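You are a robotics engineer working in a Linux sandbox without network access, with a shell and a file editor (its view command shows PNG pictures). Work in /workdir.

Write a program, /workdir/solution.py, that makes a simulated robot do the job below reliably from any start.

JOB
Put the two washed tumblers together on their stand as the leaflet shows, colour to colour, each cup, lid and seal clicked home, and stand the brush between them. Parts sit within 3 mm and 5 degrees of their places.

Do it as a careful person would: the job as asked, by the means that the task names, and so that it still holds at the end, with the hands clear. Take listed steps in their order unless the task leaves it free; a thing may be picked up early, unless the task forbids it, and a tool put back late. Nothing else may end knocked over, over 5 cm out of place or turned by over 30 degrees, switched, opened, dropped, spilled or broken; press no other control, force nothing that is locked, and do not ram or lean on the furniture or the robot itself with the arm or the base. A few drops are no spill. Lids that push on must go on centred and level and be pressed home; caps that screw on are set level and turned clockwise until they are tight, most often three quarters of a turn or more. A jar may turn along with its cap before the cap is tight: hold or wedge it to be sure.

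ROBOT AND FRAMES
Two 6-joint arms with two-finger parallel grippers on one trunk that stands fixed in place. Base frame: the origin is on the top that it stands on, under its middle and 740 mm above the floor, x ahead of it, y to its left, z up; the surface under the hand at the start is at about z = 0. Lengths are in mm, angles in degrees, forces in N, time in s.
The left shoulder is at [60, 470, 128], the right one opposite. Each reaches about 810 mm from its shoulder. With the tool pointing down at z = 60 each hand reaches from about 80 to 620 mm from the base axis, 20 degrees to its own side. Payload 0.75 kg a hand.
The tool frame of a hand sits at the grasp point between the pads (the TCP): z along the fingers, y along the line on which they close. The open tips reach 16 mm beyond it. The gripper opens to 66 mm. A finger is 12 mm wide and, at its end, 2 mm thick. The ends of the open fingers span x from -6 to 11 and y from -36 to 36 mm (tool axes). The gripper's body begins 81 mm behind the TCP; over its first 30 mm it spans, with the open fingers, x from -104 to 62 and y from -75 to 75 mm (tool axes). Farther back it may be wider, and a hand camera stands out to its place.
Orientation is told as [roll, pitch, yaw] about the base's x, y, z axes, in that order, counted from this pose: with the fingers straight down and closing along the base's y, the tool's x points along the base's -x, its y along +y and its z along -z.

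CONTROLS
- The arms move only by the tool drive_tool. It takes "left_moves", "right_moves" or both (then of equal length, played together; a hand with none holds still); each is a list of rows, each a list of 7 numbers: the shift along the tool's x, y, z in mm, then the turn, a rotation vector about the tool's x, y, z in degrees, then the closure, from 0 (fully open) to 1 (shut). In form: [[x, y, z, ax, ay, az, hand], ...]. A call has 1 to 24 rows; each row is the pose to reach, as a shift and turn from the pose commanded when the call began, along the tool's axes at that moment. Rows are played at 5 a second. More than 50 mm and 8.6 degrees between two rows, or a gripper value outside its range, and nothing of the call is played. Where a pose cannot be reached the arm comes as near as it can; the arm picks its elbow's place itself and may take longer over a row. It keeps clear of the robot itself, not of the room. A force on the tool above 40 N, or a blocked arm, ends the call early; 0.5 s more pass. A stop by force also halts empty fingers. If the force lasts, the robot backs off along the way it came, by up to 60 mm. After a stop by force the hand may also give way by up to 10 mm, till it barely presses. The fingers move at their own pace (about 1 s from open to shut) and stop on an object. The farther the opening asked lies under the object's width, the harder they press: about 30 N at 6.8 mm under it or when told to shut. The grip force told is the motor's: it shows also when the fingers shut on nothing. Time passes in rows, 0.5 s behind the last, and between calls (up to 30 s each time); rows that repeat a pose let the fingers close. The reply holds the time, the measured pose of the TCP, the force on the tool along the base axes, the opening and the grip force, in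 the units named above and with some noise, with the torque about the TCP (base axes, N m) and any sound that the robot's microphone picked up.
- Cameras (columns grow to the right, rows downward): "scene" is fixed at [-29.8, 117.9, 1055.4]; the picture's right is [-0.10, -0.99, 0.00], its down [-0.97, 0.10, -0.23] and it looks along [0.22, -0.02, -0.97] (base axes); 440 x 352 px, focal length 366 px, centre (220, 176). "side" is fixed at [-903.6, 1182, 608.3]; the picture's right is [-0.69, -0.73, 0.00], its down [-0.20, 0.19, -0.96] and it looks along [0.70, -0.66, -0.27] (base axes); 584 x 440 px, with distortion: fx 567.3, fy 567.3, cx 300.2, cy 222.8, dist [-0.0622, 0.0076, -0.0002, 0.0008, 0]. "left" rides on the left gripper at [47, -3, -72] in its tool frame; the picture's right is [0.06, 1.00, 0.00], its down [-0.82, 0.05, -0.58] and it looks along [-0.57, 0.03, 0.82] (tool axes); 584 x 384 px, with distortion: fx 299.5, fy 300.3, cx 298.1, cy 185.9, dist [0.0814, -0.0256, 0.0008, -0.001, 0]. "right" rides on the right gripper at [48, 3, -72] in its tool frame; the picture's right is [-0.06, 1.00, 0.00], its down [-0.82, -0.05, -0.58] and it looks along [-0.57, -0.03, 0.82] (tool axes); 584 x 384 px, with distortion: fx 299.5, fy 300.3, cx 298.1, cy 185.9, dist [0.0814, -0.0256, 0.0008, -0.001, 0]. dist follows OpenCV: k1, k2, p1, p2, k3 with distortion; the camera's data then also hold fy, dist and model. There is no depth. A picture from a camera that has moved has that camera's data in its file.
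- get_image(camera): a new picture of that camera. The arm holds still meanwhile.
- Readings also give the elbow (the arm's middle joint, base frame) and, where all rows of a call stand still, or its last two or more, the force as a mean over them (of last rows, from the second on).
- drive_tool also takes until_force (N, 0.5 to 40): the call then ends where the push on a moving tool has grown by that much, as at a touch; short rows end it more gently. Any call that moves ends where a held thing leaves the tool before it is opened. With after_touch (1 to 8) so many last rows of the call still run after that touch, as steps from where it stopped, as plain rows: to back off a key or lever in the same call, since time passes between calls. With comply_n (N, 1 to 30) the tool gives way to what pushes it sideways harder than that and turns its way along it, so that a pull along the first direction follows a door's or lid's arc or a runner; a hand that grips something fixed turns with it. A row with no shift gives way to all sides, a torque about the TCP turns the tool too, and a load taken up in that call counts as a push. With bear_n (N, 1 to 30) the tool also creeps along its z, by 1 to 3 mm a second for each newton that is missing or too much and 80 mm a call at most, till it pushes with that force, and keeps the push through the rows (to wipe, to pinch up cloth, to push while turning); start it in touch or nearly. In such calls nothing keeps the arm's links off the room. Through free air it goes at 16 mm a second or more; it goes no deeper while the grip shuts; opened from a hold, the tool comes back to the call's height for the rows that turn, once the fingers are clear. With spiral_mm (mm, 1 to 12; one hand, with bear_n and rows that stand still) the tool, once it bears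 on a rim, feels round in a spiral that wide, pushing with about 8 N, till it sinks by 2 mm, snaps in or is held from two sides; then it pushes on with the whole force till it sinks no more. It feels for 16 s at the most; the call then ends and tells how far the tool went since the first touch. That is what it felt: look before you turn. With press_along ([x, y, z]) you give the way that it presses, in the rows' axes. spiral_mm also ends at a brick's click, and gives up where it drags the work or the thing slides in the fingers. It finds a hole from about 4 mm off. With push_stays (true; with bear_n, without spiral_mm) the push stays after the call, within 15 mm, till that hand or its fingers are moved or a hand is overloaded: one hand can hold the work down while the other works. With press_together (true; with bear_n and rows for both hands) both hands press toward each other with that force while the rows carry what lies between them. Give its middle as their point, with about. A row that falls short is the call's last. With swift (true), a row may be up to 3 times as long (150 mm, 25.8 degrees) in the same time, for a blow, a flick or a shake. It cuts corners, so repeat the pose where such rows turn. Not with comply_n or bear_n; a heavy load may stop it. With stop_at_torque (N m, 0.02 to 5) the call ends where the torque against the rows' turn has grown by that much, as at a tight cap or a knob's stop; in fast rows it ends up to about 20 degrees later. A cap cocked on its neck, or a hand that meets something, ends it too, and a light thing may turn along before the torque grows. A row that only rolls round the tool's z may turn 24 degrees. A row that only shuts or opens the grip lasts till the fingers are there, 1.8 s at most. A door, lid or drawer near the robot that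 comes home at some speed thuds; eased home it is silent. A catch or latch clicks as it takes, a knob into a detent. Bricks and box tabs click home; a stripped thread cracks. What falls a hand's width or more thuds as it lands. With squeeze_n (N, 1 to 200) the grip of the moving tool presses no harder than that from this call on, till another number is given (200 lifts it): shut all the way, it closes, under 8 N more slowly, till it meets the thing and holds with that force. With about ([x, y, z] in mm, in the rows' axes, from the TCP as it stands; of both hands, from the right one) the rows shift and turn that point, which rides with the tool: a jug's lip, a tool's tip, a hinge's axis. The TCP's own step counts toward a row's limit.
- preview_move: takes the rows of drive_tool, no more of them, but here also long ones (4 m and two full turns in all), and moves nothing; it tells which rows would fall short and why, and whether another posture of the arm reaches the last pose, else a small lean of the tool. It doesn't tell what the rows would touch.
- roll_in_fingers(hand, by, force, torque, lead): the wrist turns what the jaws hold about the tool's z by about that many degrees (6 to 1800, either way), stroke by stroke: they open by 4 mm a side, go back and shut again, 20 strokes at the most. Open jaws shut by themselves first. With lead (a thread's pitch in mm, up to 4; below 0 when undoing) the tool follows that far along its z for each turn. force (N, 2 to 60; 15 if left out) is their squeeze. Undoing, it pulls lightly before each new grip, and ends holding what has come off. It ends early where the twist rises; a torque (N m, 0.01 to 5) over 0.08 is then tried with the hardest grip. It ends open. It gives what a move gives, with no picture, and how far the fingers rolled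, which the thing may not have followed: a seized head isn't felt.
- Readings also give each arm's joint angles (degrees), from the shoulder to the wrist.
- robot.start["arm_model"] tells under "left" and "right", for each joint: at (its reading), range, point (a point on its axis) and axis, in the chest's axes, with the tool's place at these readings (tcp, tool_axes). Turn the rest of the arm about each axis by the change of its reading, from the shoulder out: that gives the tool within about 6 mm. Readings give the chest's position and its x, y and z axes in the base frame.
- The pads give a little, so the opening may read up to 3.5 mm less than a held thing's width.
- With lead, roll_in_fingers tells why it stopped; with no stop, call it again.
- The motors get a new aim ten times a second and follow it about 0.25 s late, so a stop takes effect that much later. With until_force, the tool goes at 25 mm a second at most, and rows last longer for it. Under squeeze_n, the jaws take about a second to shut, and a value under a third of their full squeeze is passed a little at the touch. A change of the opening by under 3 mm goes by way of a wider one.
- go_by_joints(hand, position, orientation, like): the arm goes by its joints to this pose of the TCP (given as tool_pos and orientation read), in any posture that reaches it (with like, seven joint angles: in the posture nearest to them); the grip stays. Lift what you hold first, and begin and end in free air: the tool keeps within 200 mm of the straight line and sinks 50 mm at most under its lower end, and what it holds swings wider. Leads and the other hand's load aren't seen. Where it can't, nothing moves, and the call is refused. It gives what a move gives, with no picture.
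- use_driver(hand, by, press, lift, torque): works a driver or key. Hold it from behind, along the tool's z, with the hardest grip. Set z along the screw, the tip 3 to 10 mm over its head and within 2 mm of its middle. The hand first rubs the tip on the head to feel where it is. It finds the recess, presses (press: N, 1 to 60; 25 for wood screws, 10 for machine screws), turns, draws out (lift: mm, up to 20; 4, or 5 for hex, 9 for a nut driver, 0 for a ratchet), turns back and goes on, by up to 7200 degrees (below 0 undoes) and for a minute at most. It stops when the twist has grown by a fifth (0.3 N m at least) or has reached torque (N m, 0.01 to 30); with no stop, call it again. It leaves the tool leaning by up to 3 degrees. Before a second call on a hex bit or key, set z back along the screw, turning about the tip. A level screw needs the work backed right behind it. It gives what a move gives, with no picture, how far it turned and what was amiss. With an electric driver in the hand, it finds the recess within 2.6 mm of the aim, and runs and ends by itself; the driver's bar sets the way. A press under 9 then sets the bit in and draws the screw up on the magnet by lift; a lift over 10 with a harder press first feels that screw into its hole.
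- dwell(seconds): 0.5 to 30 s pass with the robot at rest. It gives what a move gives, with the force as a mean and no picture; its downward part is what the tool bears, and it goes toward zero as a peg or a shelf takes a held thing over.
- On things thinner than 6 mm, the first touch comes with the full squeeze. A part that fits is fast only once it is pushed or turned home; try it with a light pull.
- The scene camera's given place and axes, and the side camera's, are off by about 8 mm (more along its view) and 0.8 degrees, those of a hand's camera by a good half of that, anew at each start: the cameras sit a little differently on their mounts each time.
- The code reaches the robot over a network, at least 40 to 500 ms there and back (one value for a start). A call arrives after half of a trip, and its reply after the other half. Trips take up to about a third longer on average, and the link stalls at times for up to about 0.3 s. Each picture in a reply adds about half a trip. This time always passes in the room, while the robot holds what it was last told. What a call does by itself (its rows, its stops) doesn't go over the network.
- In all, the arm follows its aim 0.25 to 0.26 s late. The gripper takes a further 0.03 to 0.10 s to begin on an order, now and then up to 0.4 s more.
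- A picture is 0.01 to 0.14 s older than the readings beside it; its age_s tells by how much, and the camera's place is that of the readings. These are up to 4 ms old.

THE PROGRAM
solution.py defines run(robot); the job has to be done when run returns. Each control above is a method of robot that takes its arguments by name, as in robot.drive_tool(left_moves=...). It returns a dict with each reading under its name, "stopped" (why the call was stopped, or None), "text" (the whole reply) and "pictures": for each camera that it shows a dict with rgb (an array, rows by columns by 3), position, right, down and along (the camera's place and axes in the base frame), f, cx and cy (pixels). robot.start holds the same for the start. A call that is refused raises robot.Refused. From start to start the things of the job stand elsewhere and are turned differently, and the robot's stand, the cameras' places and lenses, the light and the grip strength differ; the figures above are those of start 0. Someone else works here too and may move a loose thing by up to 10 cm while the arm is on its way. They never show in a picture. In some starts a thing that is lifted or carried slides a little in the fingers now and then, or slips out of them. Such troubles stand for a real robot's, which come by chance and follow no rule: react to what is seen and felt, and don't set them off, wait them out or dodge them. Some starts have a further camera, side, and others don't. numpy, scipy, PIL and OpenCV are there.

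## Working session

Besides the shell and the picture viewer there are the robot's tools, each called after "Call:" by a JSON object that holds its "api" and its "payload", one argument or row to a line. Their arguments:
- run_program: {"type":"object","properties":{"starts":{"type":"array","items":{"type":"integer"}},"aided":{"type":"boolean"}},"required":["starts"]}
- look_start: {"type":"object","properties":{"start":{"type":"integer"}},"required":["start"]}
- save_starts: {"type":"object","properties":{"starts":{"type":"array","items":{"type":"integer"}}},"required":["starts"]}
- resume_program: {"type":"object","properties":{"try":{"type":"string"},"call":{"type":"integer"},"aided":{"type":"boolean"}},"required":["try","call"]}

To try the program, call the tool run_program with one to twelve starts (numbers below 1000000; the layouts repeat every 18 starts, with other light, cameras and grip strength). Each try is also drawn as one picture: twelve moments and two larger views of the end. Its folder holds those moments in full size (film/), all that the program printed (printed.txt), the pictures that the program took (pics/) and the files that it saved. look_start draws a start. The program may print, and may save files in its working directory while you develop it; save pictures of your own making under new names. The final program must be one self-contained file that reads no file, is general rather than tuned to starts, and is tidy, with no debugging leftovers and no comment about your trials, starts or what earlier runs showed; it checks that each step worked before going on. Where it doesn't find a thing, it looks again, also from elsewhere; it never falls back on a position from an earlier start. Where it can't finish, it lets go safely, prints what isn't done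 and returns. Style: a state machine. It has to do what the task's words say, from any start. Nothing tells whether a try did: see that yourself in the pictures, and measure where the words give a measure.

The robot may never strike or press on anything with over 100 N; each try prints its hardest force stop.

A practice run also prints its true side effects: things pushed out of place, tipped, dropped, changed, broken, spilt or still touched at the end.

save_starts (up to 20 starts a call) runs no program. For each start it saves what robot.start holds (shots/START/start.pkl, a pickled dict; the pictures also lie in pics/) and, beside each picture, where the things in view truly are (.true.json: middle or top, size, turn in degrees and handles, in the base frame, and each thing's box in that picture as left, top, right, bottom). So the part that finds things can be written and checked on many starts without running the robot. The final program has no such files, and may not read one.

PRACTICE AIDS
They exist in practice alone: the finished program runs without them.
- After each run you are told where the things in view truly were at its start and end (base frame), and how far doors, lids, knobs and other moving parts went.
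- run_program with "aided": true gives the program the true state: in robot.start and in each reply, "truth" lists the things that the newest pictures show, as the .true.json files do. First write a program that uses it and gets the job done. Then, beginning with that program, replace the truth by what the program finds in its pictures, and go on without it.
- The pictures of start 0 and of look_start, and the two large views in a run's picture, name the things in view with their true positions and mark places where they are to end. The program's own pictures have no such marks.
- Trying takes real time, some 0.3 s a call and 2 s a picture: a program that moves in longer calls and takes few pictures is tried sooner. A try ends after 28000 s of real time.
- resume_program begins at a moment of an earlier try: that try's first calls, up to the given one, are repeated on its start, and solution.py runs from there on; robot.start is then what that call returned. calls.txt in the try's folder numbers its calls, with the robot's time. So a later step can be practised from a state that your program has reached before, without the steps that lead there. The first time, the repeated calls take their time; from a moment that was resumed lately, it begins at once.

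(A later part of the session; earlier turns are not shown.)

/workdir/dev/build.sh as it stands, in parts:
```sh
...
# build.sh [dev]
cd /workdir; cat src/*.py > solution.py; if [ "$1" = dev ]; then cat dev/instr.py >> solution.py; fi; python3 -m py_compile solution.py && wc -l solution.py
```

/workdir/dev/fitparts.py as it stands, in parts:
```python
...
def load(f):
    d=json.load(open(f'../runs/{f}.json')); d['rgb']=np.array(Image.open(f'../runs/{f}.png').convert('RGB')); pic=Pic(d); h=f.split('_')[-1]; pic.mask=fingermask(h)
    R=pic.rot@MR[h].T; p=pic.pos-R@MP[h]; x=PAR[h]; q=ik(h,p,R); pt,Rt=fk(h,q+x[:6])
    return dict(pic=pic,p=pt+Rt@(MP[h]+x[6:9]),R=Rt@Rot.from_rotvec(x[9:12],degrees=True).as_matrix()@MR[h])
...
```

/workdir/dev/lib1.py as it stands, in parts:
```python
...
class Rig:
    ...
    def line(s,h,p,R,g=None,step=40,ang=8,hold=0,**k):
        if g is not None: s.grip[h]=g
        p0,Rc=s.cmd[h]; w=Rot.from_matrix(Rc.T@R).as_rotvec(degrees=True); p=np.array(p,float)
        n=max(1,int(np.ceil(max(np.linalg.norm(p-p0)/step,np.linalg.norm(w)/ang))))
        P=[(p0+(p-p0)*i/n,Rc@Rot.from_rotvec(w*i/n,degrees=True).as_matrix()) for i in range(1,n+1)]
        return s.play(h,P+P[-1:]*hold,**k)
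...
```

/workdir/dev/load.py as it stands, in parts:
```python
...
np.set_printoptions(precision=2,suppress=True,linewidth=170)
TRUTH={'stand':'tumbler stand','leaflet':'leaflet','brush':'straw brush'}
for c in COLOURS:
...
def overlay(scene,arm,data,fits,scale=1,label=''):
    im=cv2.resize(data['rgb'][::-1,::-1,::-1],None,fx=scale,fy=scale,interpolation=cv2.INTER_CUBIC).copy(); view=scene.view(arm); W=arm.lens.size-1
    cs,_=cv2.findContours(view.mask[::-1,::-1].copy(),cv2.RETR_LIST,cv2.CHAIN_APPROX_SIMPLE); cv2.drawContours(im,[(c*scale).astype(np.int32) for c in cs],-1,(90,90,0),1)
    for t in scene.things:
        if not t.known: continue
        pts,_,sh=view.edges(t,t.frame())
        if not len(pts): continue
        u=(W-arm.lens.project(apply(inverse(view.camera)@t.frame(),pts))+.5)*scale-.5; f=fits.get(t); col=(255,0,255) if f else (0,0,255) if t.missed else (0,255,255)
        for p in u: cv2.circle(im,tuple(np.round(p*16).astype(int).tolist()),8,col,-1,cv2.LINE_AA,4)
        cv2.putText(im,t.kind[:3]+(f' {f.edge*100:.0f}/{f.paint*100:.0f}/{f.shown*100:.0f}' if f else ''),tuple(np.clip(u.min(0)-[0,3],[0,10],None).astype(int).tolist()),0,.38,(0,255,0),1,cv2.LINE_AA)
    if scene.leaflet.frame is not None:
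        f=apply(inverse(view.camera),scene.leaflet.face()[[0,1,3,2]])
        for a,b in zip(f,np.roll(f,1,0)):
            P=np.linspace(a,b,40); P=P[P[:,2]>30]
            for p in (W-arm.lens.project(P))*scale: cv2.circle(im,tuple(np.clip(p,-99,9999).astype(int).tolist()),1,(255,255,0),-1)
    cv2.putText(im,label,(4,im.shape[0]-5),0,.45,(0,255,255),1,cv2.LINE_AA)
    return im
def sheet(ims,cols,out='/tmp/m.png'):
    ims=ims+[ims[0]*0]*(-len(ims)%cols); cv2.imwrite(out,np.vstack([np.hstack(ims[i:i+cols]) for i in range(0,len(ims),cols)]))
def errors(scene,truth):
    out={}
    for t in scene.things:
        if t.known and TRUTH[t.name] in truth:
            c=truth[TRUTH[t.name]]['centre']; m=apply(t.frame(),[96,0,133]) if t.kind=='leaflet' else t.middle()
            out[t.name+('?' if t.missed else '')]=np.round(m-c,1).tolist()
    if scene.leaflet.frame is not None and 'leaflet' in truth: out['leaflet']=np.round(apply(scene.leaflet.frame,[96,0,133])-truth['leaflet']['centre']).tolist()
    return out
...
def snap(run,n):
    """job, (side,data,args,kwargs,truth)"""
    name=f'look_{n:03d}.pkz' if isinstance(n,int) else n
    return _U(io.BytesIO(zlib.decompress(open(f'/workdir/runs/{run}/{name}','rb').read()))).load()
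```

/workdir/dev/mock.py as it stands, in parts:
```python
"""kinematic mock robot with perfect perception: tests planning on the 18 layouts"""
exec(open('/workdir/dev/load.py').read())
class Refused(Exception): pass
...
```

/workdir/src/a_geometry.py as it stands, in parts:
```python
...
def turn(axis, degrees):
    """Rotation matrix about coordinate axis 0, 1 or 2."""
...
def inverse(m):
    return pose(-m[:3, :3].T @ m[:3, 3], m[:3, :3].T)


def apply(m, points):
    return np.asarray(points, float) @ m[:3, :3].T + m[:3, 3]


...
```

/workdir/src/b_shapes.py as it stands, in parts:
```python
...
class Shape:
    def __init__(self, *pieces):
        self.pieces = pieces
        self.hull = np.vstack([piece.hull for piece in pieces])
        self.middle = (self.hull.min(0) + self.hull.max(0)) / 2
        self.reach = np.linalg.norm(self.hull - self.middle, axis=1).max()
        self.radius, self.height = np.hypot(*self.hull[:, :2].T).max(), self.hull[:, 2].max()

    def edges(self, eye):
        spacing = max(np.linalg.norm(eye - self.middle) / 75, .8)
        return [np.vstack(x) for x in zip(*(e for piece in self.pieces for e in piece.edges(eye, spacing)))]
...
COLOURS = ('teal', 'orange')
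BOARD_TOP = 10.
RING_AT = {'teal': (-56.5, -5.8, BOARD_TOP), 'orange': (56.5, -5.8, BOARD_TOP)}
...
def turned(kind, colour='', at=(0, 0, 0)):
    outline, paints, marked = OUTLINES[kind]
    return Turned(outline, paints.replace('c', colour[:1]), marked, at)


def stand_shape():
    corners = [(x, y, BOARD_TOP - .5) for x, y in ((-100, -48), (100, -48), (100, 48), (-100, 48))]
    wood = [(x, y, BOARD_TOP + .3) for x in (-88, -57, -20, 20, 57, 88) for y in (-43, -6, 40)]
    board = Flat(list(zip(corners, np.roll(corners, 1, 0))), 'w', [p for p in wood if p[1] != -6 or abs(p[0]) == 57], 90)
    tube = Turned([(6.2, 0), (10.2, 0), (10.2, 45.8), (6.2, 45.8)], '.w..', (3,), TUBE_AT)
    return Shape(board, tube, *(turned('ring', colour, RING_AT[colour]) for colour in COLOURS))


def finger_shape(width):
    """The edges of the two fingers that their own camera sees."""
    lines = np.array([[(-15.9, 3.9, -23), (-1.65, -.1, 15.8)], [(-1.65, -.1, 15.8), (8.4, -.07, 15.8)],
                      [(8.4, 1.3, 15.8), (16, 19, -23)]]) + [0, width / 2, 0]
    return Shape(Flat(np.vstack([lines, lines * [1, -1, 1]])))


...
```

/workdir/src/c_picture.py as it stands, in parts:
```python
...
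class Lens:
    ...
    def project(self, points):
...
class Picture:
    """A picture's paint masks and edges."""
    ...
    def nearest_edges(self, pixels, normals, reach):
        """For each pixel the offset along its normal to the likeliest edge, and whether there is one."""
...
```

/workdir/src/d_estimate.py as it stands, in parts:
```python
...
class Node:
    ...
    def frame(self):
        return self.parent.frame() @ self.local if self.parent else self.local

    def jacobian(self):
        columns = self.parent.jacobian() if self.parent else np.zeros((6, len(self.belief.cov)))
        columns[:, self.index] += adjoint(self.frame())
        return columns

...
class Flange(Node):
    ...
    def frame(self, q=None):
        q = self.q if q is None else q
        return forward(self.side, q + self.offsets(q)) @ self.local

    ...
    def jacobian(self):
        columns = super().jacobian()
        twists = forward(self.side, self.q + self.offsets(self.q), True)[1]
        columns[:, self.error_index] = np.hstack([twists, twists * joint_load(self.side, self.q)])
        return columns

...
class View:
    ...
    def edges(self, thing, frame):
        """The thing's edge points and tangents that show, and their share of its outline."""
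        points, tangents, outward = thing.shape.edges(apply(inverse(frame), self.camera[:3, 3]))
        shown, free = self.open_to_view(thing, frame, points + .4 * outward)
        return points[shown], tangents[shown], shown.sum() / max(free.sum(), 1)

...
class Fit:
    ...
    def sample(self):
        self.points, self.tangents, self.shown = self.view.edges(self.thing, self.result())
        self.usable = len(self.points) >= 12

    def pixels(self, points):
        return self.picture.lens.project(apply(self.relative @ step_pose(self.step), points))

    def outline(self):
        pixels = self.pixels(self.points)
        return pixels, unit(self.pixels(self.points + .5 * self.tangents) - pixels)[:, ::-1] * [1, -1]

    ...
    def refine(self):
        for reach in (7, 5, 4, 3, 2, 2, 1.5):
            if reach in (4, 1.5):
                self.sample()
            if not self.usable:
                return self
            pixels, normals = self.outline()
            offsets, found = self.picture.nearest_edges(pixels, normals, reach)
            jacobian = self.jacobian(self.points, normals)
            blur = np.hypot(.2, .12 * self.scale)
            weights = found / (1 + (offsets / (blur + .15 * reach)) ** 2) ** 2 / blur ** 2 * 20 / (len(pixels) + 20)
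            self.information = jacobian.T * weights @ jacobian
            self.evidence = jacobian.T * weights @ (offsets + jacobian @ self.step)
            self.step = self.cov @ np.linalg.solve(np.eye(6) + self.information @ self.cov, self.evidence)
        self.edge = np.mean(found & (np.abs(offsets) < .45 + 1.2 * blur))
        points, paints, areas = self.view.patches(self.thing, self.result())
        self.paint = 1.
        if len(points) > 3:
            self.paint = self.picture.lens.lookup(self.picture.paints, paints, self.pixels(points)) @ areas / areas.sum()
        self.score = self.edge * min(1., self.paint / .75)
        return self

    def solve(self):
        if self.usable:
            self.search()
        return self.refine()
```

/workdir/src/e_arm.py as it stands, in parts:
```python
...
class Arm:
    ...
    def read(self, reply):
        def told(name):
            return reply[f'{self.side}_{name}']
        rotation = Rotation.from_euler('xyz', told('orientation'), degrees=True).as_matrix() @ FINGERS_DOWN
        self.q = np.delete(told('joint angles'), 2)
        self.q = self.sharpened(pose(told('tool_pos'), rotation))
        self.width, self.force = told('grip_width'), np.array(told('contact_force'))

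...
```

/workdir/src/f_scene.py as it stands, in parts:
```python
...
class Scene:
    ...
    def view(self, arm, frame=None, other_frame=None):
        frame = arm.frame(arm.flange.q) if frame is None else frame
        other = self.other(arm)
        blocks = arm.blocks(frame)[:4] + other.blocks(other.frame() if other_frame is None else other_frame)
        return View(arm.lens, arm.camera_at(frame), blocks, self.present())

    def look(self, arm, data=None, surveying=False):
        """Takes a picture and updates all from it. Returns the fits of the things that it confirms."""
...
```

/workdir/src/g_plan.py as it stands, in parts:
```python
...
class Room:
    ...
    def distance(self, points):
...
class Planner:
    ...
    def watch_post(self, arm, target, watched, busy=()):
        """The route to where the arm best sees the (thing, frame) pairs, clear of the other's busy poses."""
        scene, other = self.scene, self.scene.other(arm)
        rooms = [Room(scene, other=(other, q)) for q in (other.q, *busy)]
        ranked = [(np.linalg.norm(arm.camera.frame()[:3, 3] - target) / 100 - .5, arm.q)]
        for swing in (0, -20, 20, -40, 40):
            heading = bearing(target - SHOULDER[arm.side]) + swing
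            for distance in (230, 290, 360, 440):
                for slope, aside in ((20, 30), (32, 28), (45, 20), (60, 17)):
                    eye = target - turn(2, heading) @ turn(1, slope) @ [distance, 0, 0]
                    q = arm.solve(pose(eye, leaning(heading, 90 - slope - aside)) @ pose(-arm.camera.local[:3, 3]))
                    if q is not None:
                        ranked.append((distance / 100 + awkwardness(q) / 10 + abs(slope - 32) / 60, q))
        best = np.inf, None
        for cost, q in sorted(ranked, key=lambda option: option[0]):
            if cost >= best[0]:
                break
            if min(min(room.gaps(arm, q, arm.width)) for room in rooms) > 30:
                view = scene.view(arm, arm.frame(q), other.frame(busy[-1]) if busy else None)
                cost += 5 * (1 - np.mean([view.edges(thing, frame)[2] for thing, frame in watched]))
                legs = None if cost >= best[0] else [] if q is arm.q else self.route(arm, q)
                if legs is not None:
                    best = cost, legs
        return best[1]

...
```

View /tmp/m.png

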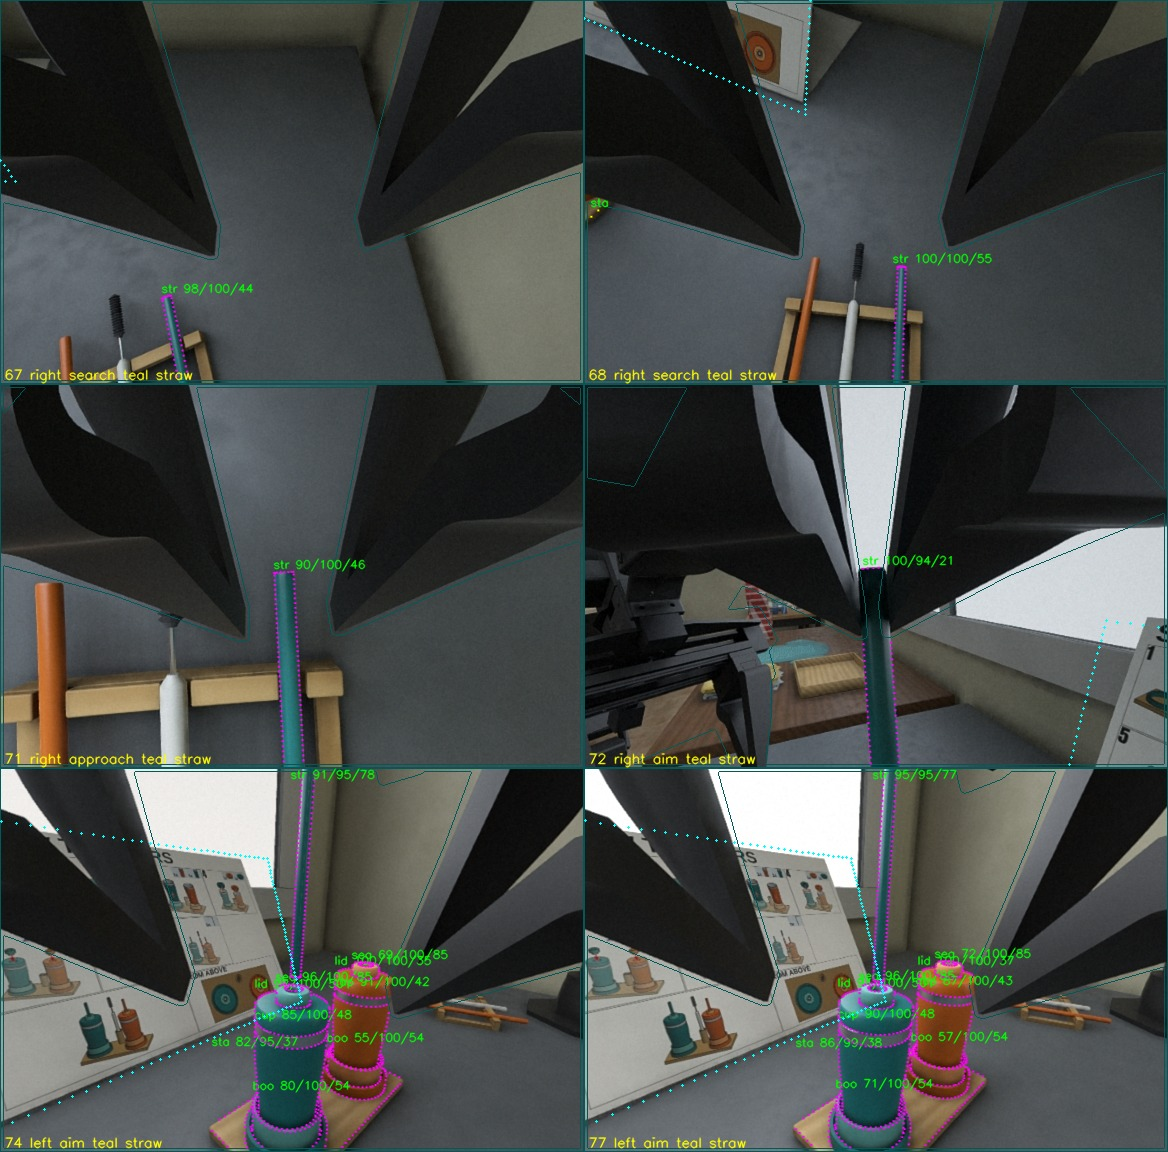

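```bash
cd /workdir; python3 - <<'EOF'
import pickle,numpy as np
log=pickle.load(open('runs/010_start1/log.pkl','rb'))
for n,k,kw,r in log:
    if 304<=n<=341 and 'truth' in r:
        T={x['name']:x for x in r['truth']}
        s=T.get('teal straw'); e=T.get('teal straw seal')
        if s: print(n,k[:5],r.get('right_tool_pos'),r.get('right_contact_force'),'straw',s['centre'],'yaw',s['yaw'],'tilt',s['tilt'],{a:b for a,b in s.items() if a not in('name','centre','yaw','tilt','size','box')},'seal',e and e['centre'])
EOF
```

```text
304 drive [307.2, 114.3, 316.2] [-0.9, 0.8, 0.8] straw [308.0, 109.0, 243.0] yaw -30.0 tilt 2 {'foot_top_z': [158.0, 328.0]} seal [314.0, 114.0, 136.0]
305 get_i None None straw [308.0, 109.0, 243.0] yaw -30.0 tilt 2 {'foot_top_z': [158.0, 328.0]} seal [314.0, 114.0, 136.0]
306 get_i None None straw [308.0, 109.0, 243.0] yaw -30.0 tilt 2 {'foot_top_z': [157.0, 328.0]} seal [314.0, 114.0, 136.0]
307 drive [309.7, 118.1, 313.5] [1.7, 3.6, 1.5] straw [311.0, 115.0, 241.0] yaw -30.0 tilt 0 {'foot_top_z': [156.0, 326.0]} seal [314.0, 114.0, 136.0]
308 get_i None None straw [311.0, 115.0, 241.0] yaw -30.0 tilt 0 {'foot_top_z': [156.0, 326.0]} seal [314.0, 114.0, 136.0]
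309 drive [311.9, 118.3, 303.9] [2.6, 5.3, 2.2] straw [311.0, 120.0, 233.0] yaw -30.0 tilt 5 {'foot_top_z': [148.0, 318.0]} seal [314.0, 114.0, 136.0]
310 drive [310.8, 117.0, 307.3] [3.1, 5.6, 2.1] straw [310.0, 119.0, 236.0] yaw -30.0 tilt 6 {'foot_top_z': [151.0, 321.0]} seal [314.0, 114.0, 136.0]
311 drive [309.1, 116.1, 311.0] [-0.7, -0.2, -2.0] straw [308.0, 118.0, 240.0] yaw -30.0 tilt 5 {'foot_top_z': [155.0, 325.0]} seal [314.0, 114.0, 136.0]
312 drive [309.4, 116.8, 311.5] [2.1, 3.9, 1.2] straw [308.0, 119.0, 241.0] yaw -30.0 tilt 6 {'foot_top_z': [156.0, 326.0]} seal [314.0, 114.0, 136.0]
313 drive [309.9, 117.2, 303.3] [2.6, 5.9, 1.8] straw [309.0, 120.0, 232.0] yaw -30.0 tilt 6 {'foot_top_z': [147.0, 317.0]} seal [314.0, 114.0, 136.0]
314 drive [309.4, 117.0, 298.9] [2.3, 4.5, 2.3] straw [309.0, 119.0, 228.0] yaw -30.0 tilt 6 {'foot_top_z': [143.0, 313.0]} seal [314.0, 114.0, 136.0]
315 drive [308.8, 117.4, 293.1] [1.5, 2.8, 0.8] straw [308.0, 120.0, 223.0] yaw -30.0 tilt 6 {'foot_top_z': [137.0, 308.0]} seal [314.0, 114.0, 136.0]
316 drive [308.6, 116.8, 289.4] [1.7, 4.2, 3.0] straw [308.0, 120.0, 219.0] yaw -30.0 tilt 7 {'foot_top_z': [134.0, 304.0]} seal [314.0, 114.0, 136.0]
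317 drive [311.4, 116.9, 319.9] [-1.4, -4.4, -2.1] straw [309.0, 120.0, 249.0] yaw -30.0 tilt 6 {'foot_top_z': [164.0, 334.0]} seal [314.0, 114.0, 136.0]
318 get_i None None straw [309.0, 120.0, 249.0] yaw -30.0 tilt 6 {'foot_top_z': [164.0, 334.0]} seal [314.0, 114.0, 136.0]
319 get_i None None straw [309.0, 120.0, 249.0] yaw -30.0 tilt 6 {'foot_top_z': [164.0, 334.0]} seal [314.0, 114.0, 136.0]
320 drive [309.8, 118.6, 312.6] [2.4, 4.8, 1.8] straw [307.0, 122.0, 242.0] yaw -30.0 tilt 7 {'foot_top_z': [157.0, 327.0]} seal [314.0, 114.0, 136.0]
321 get_i None None straw [307.0, 122.0, 242.0] yaw -30.0 tilt 7 {'foot_top_z': [157.0, 327.0]} seal [314.0, 114.0, 136.0]
322 drive [308.2, 119.7, 309.3] [1.9, 4.1, 1.4] straw [307.0, 124.0, 239.0] yaw -30.0 tilt 7 {'foot_top_z': [154.0, 324.0]} seal [314.0, 114.0, 136.0]
323 drive [311.5, 117.2, 311.2] [0.2, -0.4, -1.8] straw [310.0, 120.0, 240.0] yaw -30.0 tilt 7 {'foot_top_z': [155.0, 325.0]} seal [314.0, 114.0, 136.0]
324 drive [308.9, 118.3, 312.5] [2.1, 3.6, 1.3] straw [307.0, 122.0, 242.0] yaw -30.0 tilt 7 {'foot_top_z': [157.0, 327.0]} seal [314.0, 114.0, 136.0]
325 drive [307.5, 120.0, 305.3] [2.1, 4.5, 2.3] straw [306.0, 124.0, 235.0] yaw -30.0 tilt 7 {'foot_top_z': [150.0, 320.0]} seal [314.0, 114.0, 136.0]
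326 drive [306.7, 119.6, 299.0] [1.6, 4.7, 1.3] straw [305.0, 123.0, 229.0] yaw -30.0 tilt 7 {'foot_top_z': [144.0, 314.0]} seal [314.0, 114.0, 136.0]
327 drive [306.9, 120.0, 292.9] [1.2, 4.6, 0.7] straw [306.0, 124.0, 222.0] yaw -30.0 tilt 7 {'foot_top_z': [137.0, 307.0]} seal [314.0, 114.0, 136.0]
328 drive [306.8, 119.0, 289.1] [1.6, 3.6, 2.5] straw [306.0, 123.0, 219.0] yaw -30.0 tilt 8 {'foot_top_z': [134.0, 304.0]} seal [314.0, 115.0, 136.0]
329 drive [308.5, 119.2, 319.6] [-1.6, -3.6, -2.4] straw [306.0, 123.0, 249.0] yaw -30.0 tilt 7 {'foot_top_z': [164.0, 334.0]} seal [314.0, 114.0, 136.0]
330 get_i None None straw [306.0, 123.0, 249.0] yaw -30.0 tilt 7 {'foot_top_z': [164.0, 334.0]} seal [314.0, 114.0, 136.0]
331 get_i None None straw [306.0, 123.0, 249.0] yaw -30.0 tilt 7 {'foot_top_z': [164.0, 334.0]} seal [314.0, 114.0, 136.0]
332 drive [308.7, 118.8, 316.4] [1.1, 2.3, 0.4] straw [306.0, 123.0, 246.0] yaw -30.0 tilt 8 {'foot_top_z': [161.0, 331.0]} seal [314.0, 114.0, 136.0]
333 get_i None None straw [306.0, 123.0, 245.0] yaw -30.0 tilt 7 {'foot_top_z': [160.0, 330.0]} seal [314.0, 114.0, 136.0]
334 drive [308.9, 119.1, 309.8] [0.9, 0.8, 1.6] straw [307.0, 123.0, 239.0] yaw -30.0 tilt 7 {'foot_top_z': [154.0, 324.0]} seal [314.0, 114.0, 136.0]
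335 drive [309.4, 119.2, 308.1] [-1.1, -2.1, -1.0] straw [307.0, 123.0, 237.0] yaw -30.0 tilt 7 {'foot_top_z': [152.0, 322.0]} seal [314.0, 114.0, 136.0]
336 drive [309.3, 119.5, 310.6] [1.2, 3.9, 0.6] straw [307.0, 124.0, 240.0] yaw -30.0 tilt 7 {'foot_top_z': [155.0, 325.0]} seal [314.0, 114.0, 136.0]
337 drive [309.3, 118.8, 302.4] [2.2, 4.8, 1.5] straw [308.0, 122.0, 232.0] yaw -30.0 tilt 7 {'foot_top_z': [147.0, 317.0]} seal [314.0, 114.0, 136.0]
338 drive [306.7, 119.6, 298.4] [2.6, 4.2, 1.3] straw [305.0, 124.0, 228.0] yaw -30.0 tilt 7 {'foot_top_z': [143.0, 313.0]} seal [314.0, 114.0, 136.0]
339 drive [307.3, 119.3, 291.3] [2.0, 4.2, 1.9] straw [306.0, 123.0, 221.0] yaw -30.0 tilt 7 {'foot_top_z': [136.0, 306.0]} seal [314.0, 114.0, 136.0]
340 drive [307.4, 119.2, 289.1] [1.3, 4.5, 3.0] straw [306.0, 124.0, 219.0] yaw -30.0 tilt 8 {'foot_top_z': [134.0, 304.0]} seal [314.0, 115.0, 136.0]
341 drive [309.7, 118.8, 322.4] [-1.7, -3.9, -2.5] straw [307.0, 123.0, 252.0] yaw -30.0 tilt 7 {'foot_top_z': [167.0, 337.0]} seal [314.0, 114.0, 136.0]
```

```bash
cd /workdir; python3 - <<'EOF'
import re
p='src/d_estimate.py'; s=open(p).read()
s=s.replace('''        """The thing's edge points and tangents that show, and their share of its outline."""''','''        """The thing's edge points that show, their tangents and outward directions, and their share of its outline."""''')
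s=s.replace("return points[shown], tangents[shown], shown.sum() / max(free.sum(), 1)","return points[shown], tangents[shown], outward[shown], shown.sum() / max(free.sum(), 1)")
s=s.replace("self.points, self.tangents, self.shown = self.view.edges","self.points, self.tangents, self.outward, self.shown = self.view.edges")
s=s.replace('''            jacobian = self.jacobian(self.points, normals)
            blur = np.hypot(.2, .12 * self.scale)
            weights = found / (1 + (offsets / (blur + .15 * reach)) ** 2) ** 2 / blur ** 2 * 20 / (len(pixels) + 20)
            self.information = jacobian.T * weights @ jacobian
            self.evidence = jacobian.T * weights @ (offsets + jacobian @ self.step)
''','''            jacobian = self.jacobian(self.points, normals)
            blur = np.hypot(.2, .12 * self.scale)
            weights = found / (1 + (offsets / (blur + .15 * reach)) ** 2) ** 2 / blur ** 2 * 20 / (len(pixels) + 20)
            # Light and blur make a thing look thicker or thinner, so its girth tells little of its distance.
            along = np.clip(self.points[:, 2:] / self.thing.shape.height, 0, 1)
            girth = np.sign(((self.pixels(self.points + .3 * self.outward) - pixels) * normals).sum(1, keepdims=True))
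            girth = girth * np.c_[along, 1 - along] * blur * self.thing.shape.girth_doubt
            weighted = girth.T * weights
            weighted = jacobian.T * weights - jacobian.T @ weighted.T @ np.linalg.solve(np.eye(2) + weighted @ girth, weighted)
            self.information, self.evidence = weighted @ jacobian, weighted @ (offsets + jacobian @ self.step)
''')
open(p,'w').write(s)
p='src/b_shapes.py'; s=open(p).read()
s=s.replace("BOARD_TOP = 10.","BOARD_TOP = 12.")
s=s.replace('''self.hull[:, 2].max()

    def edges''','''self.hull[:, 2].max()
        self.girth_doubt = 0 if isinstance(pieces[0], Flat) else 30 / self.radius

    def edges''')
open(p,'w').write(s)
for p in ('src/g_plan.py',):
    s=open(p).read(); s=s.replace("view.edges(thing, frame)[2]","view.edges(thing, frame)[3]"); open(p,'w').write(s)
for p in ('dev/load.py','dev/instr.py'):
    s=open(p).read(); s=s.replace("pts,_,sh=view.edges","pts,_,_,sh=view.edges"); open(p,'w').write(s)
EOF
cat >> dev/load.py <<'EOF'
def reshape(job):
    sc=job.scene; sc.stand.shape=stand_shape()
    for (k,c),t in sc.parts.items(): t.shape=Shape(turned(k,c))
    for a in sc.arms.values(): a.fingers.shape=finger_shape(66.)
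def zoom(fit,data,z=5,size=(400,400)):
    """crop round a fit: green found edges, red not found"""
    px,nr=fit.outline(); off,found=fit.picture.nearest_edges(px,nr,1.5); c=(px.min(0)+px.max(0))/2
    z=min(z,.9*min(np.array(size)/np.ptp(px,axis=0))); M=np.array([[-z,0,size[0]/2+z*c[0]],[0,-z,size[1]/2+z*c[1]]])
    im=cv2.warpAffine(data['rgb'][...,::-1].copy(),M,size,flags=cv2.INTER_CUBIC); im=(255*(im/255)**.7).astype(np.uint8); blur=np.hypot(.2,.12*fit.scale)
    for p,o,f in zip(px@M[:,:2].T+M[:,2],off,found): cv2.circle(im,tuple(np.round(p*16).astype(int).tolist()),20,(0,255,0) if f and abs(o)<.45+1.2*blur else (0,255,255) if f else (0,0,255),-1,cv2.LINE_AA,4)
    cv2.putText(im,f'{fit.thing.name} e{fit.edge:.2f} p{fit.paint:.2f} s{fit.shown:.2f}',(3,12),0,.45,(255,255,255),1,cv2.LINE_AA)
    return im
EOF
cat > /tmp/z.py <<'EOF'
exec(open('/workdir/dev/load.py').read())
ims=[]
for run,n,key in [('010_start1',8,('lid','orange')),('010_start1',9,('lid','orange')),('010_start1',7,('lid','teal')),('010_start1',8,('seal','orange')),('010_start1',4,('cup','teal')),('010_start1',74,('straw','teal'))]:
    job,(side,data,a,k,truth)=snap(run,n); reshape(job); sc=job.scene; arm=sc.arms[side]; t=sc.parts[key]
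    sc.look(arm,data); pic=Picture(data); f=sc.fit(arm,pic,sc.view(arm),t,t.frame())[0].solve(); ims.append(zoom(f,data,6)); print(n,errors(sc,truth).get(t.name),np.degrees(t.frame()[:2,2]),pic.grain)
sheet(ims,3)
EOF
OMP_NUM_THREADS=1 python3 /tmp/z.py
```

```text
8 [6.3, -0.3, -0.1] [-0.   -0.01] 1.9450799226760864
9 [5.1, 0.1, -0.1] [ 0. -0.] 1.8871086835861206
7 [4.2, 0.1, -0.2] [-0.01 -0.01] 1.7520182132720947
8 [5.6, -0.2, -0.6] [-0.  0.] 1.9450799226760864
4 [6.2, 3.1, -0.6] [-0.01  0.  ] 1.4134397506713867
74 [4.8, 0.2, -1.3] [0.12 0.24] 1.731054425239563
```

View /tmp/m.png

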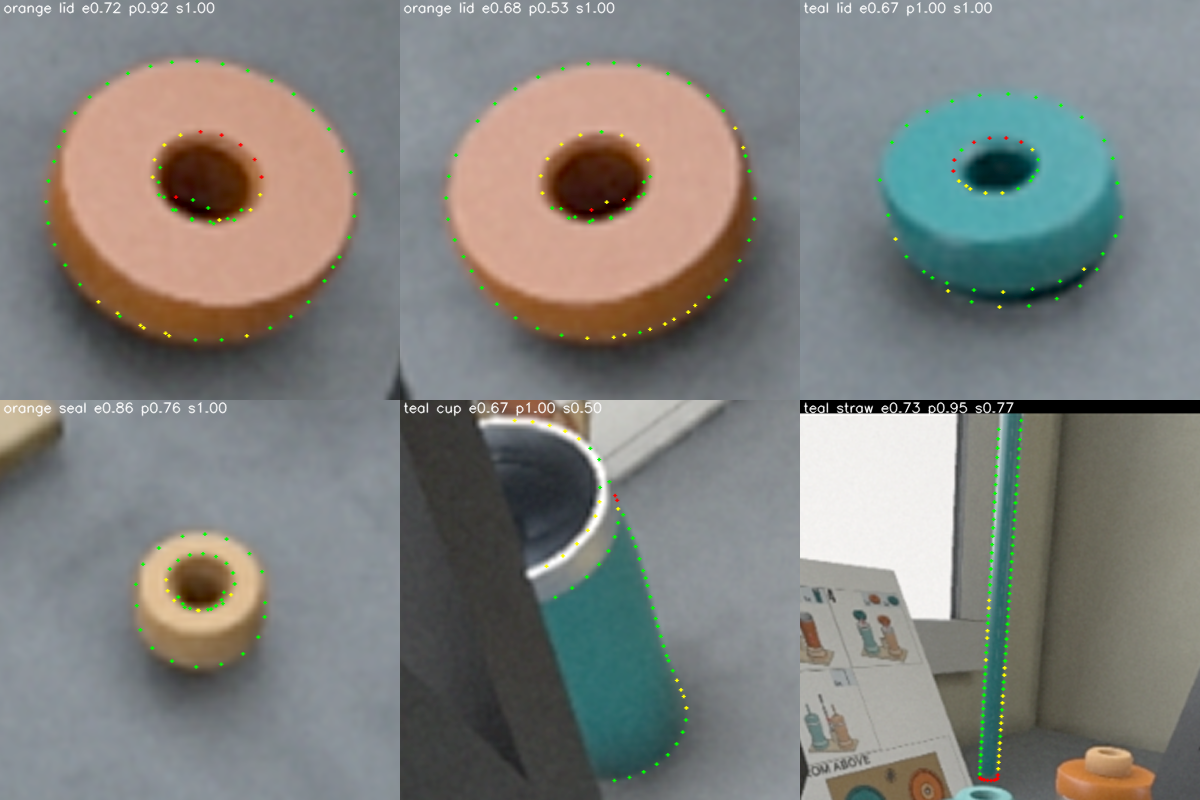

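```bash
cd /workdir; cat > /tmp/z.py <<'EOF'
exec(open('/workdir/dev/load.py').read())
ims=[]
for run,n in [('010_start1',68),('010_start1',71),('010_start1',9),('010_start1',8)]:
    job,(side,data,a,k,truth)=snap(run,n); reshape(job); sc=job.scene; arm=sc.arms[side]; sc.look(arm,data)
    cam=arm.camera.frame(); b=truth.get('straw brush') or b; yaw=b['yaw']+90; c=np.array(b['centre'],float)
    u,v=np.meshgrid(np.arange(-100,100,1/6),np.arange(-18,18,1/6)); P=c+np.stack([u,v,0*u],-1)@turn(2,yaw).T
    px=arm.lens.project(apply(inverse(cam),P)).astype(np.float32); im=cv2.remap(data['rgb'][...,::-1].copy(),px,None,cv2.INTER_CUBIC); im=(255*(im/255)**.6).astype(np.uint8)
    for x in range(-100,100,10): cv2.line(im,((x+100)*6,0),((x+100)*6,8),(0,255,0)); cv2.putText(im,str(x+87),((x+100)*6+2,20),0,.35,(0,255,0))
    for y in range(-15,16,5): cv2.line(im,(0,(y+18)*6),(1200,(y+18)*6),(0,255,255)) if 0 else [cv2.circle(im,(xx,(y+18)*6),1,(0,255,255),-1) for xx in range(0,1200,60)]
    ims.append(im); print(b)
    if n==9:
        t=sc.parts['lid','orange']; p=arm.lens.project(apply(inverse(cam)@t.frame(),[[18,0,22],[-18,0,22],[0,18,22]])).astype(int); x=data['rgb'][p[:,1],p[:,0]]+4.; print(x,-np.diff(np.log(x)), data['rgb'][200,292])
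sheet(ims,1)
EOF
OMP_NUM_THREADS=1 python3 /tmp/z.py
```

```text
{'name': 'straw brush', 'centre': [274.0, -341.0, 19.0], 'size': [10.0, 10.0, 174.0], 'yaw': -72.0, 'tilt': 90, 'foot_top_z': [13.0, 24.0]}
{'name': 'straw brush', 'centre': [274.0, -341.0, 19.0], 'size': [10.0, 10.0, 174.0], 'yaw': -72.0, 'tilt': 90, 'foot_top_z': [13.0, 24.0]}
{'name': 'straw brush', 'centre': [274.0, -341.0, 19.0], 'size': [10.0, 10.0, 174.0], 'yaw': -72.0, 'tilt': 90, 'foot_top_z': [13.0, 24.0]}
[[195. 141. 119.]
 [201. 142. 122.]
 [200. 144. 121.]] [[0.32 0.17]
 [0.35 0.15]
 [0.33 0.17]] [ 89  98 102]
{'name': 'straw brush', 'centre': [274.0, -341.0, 19.0], 'size': [10.0, 10.0, 174.0], 'yaw': -72.0, 'tilt': 90, 'foot_top_z': [13.0, 24.0]}
```

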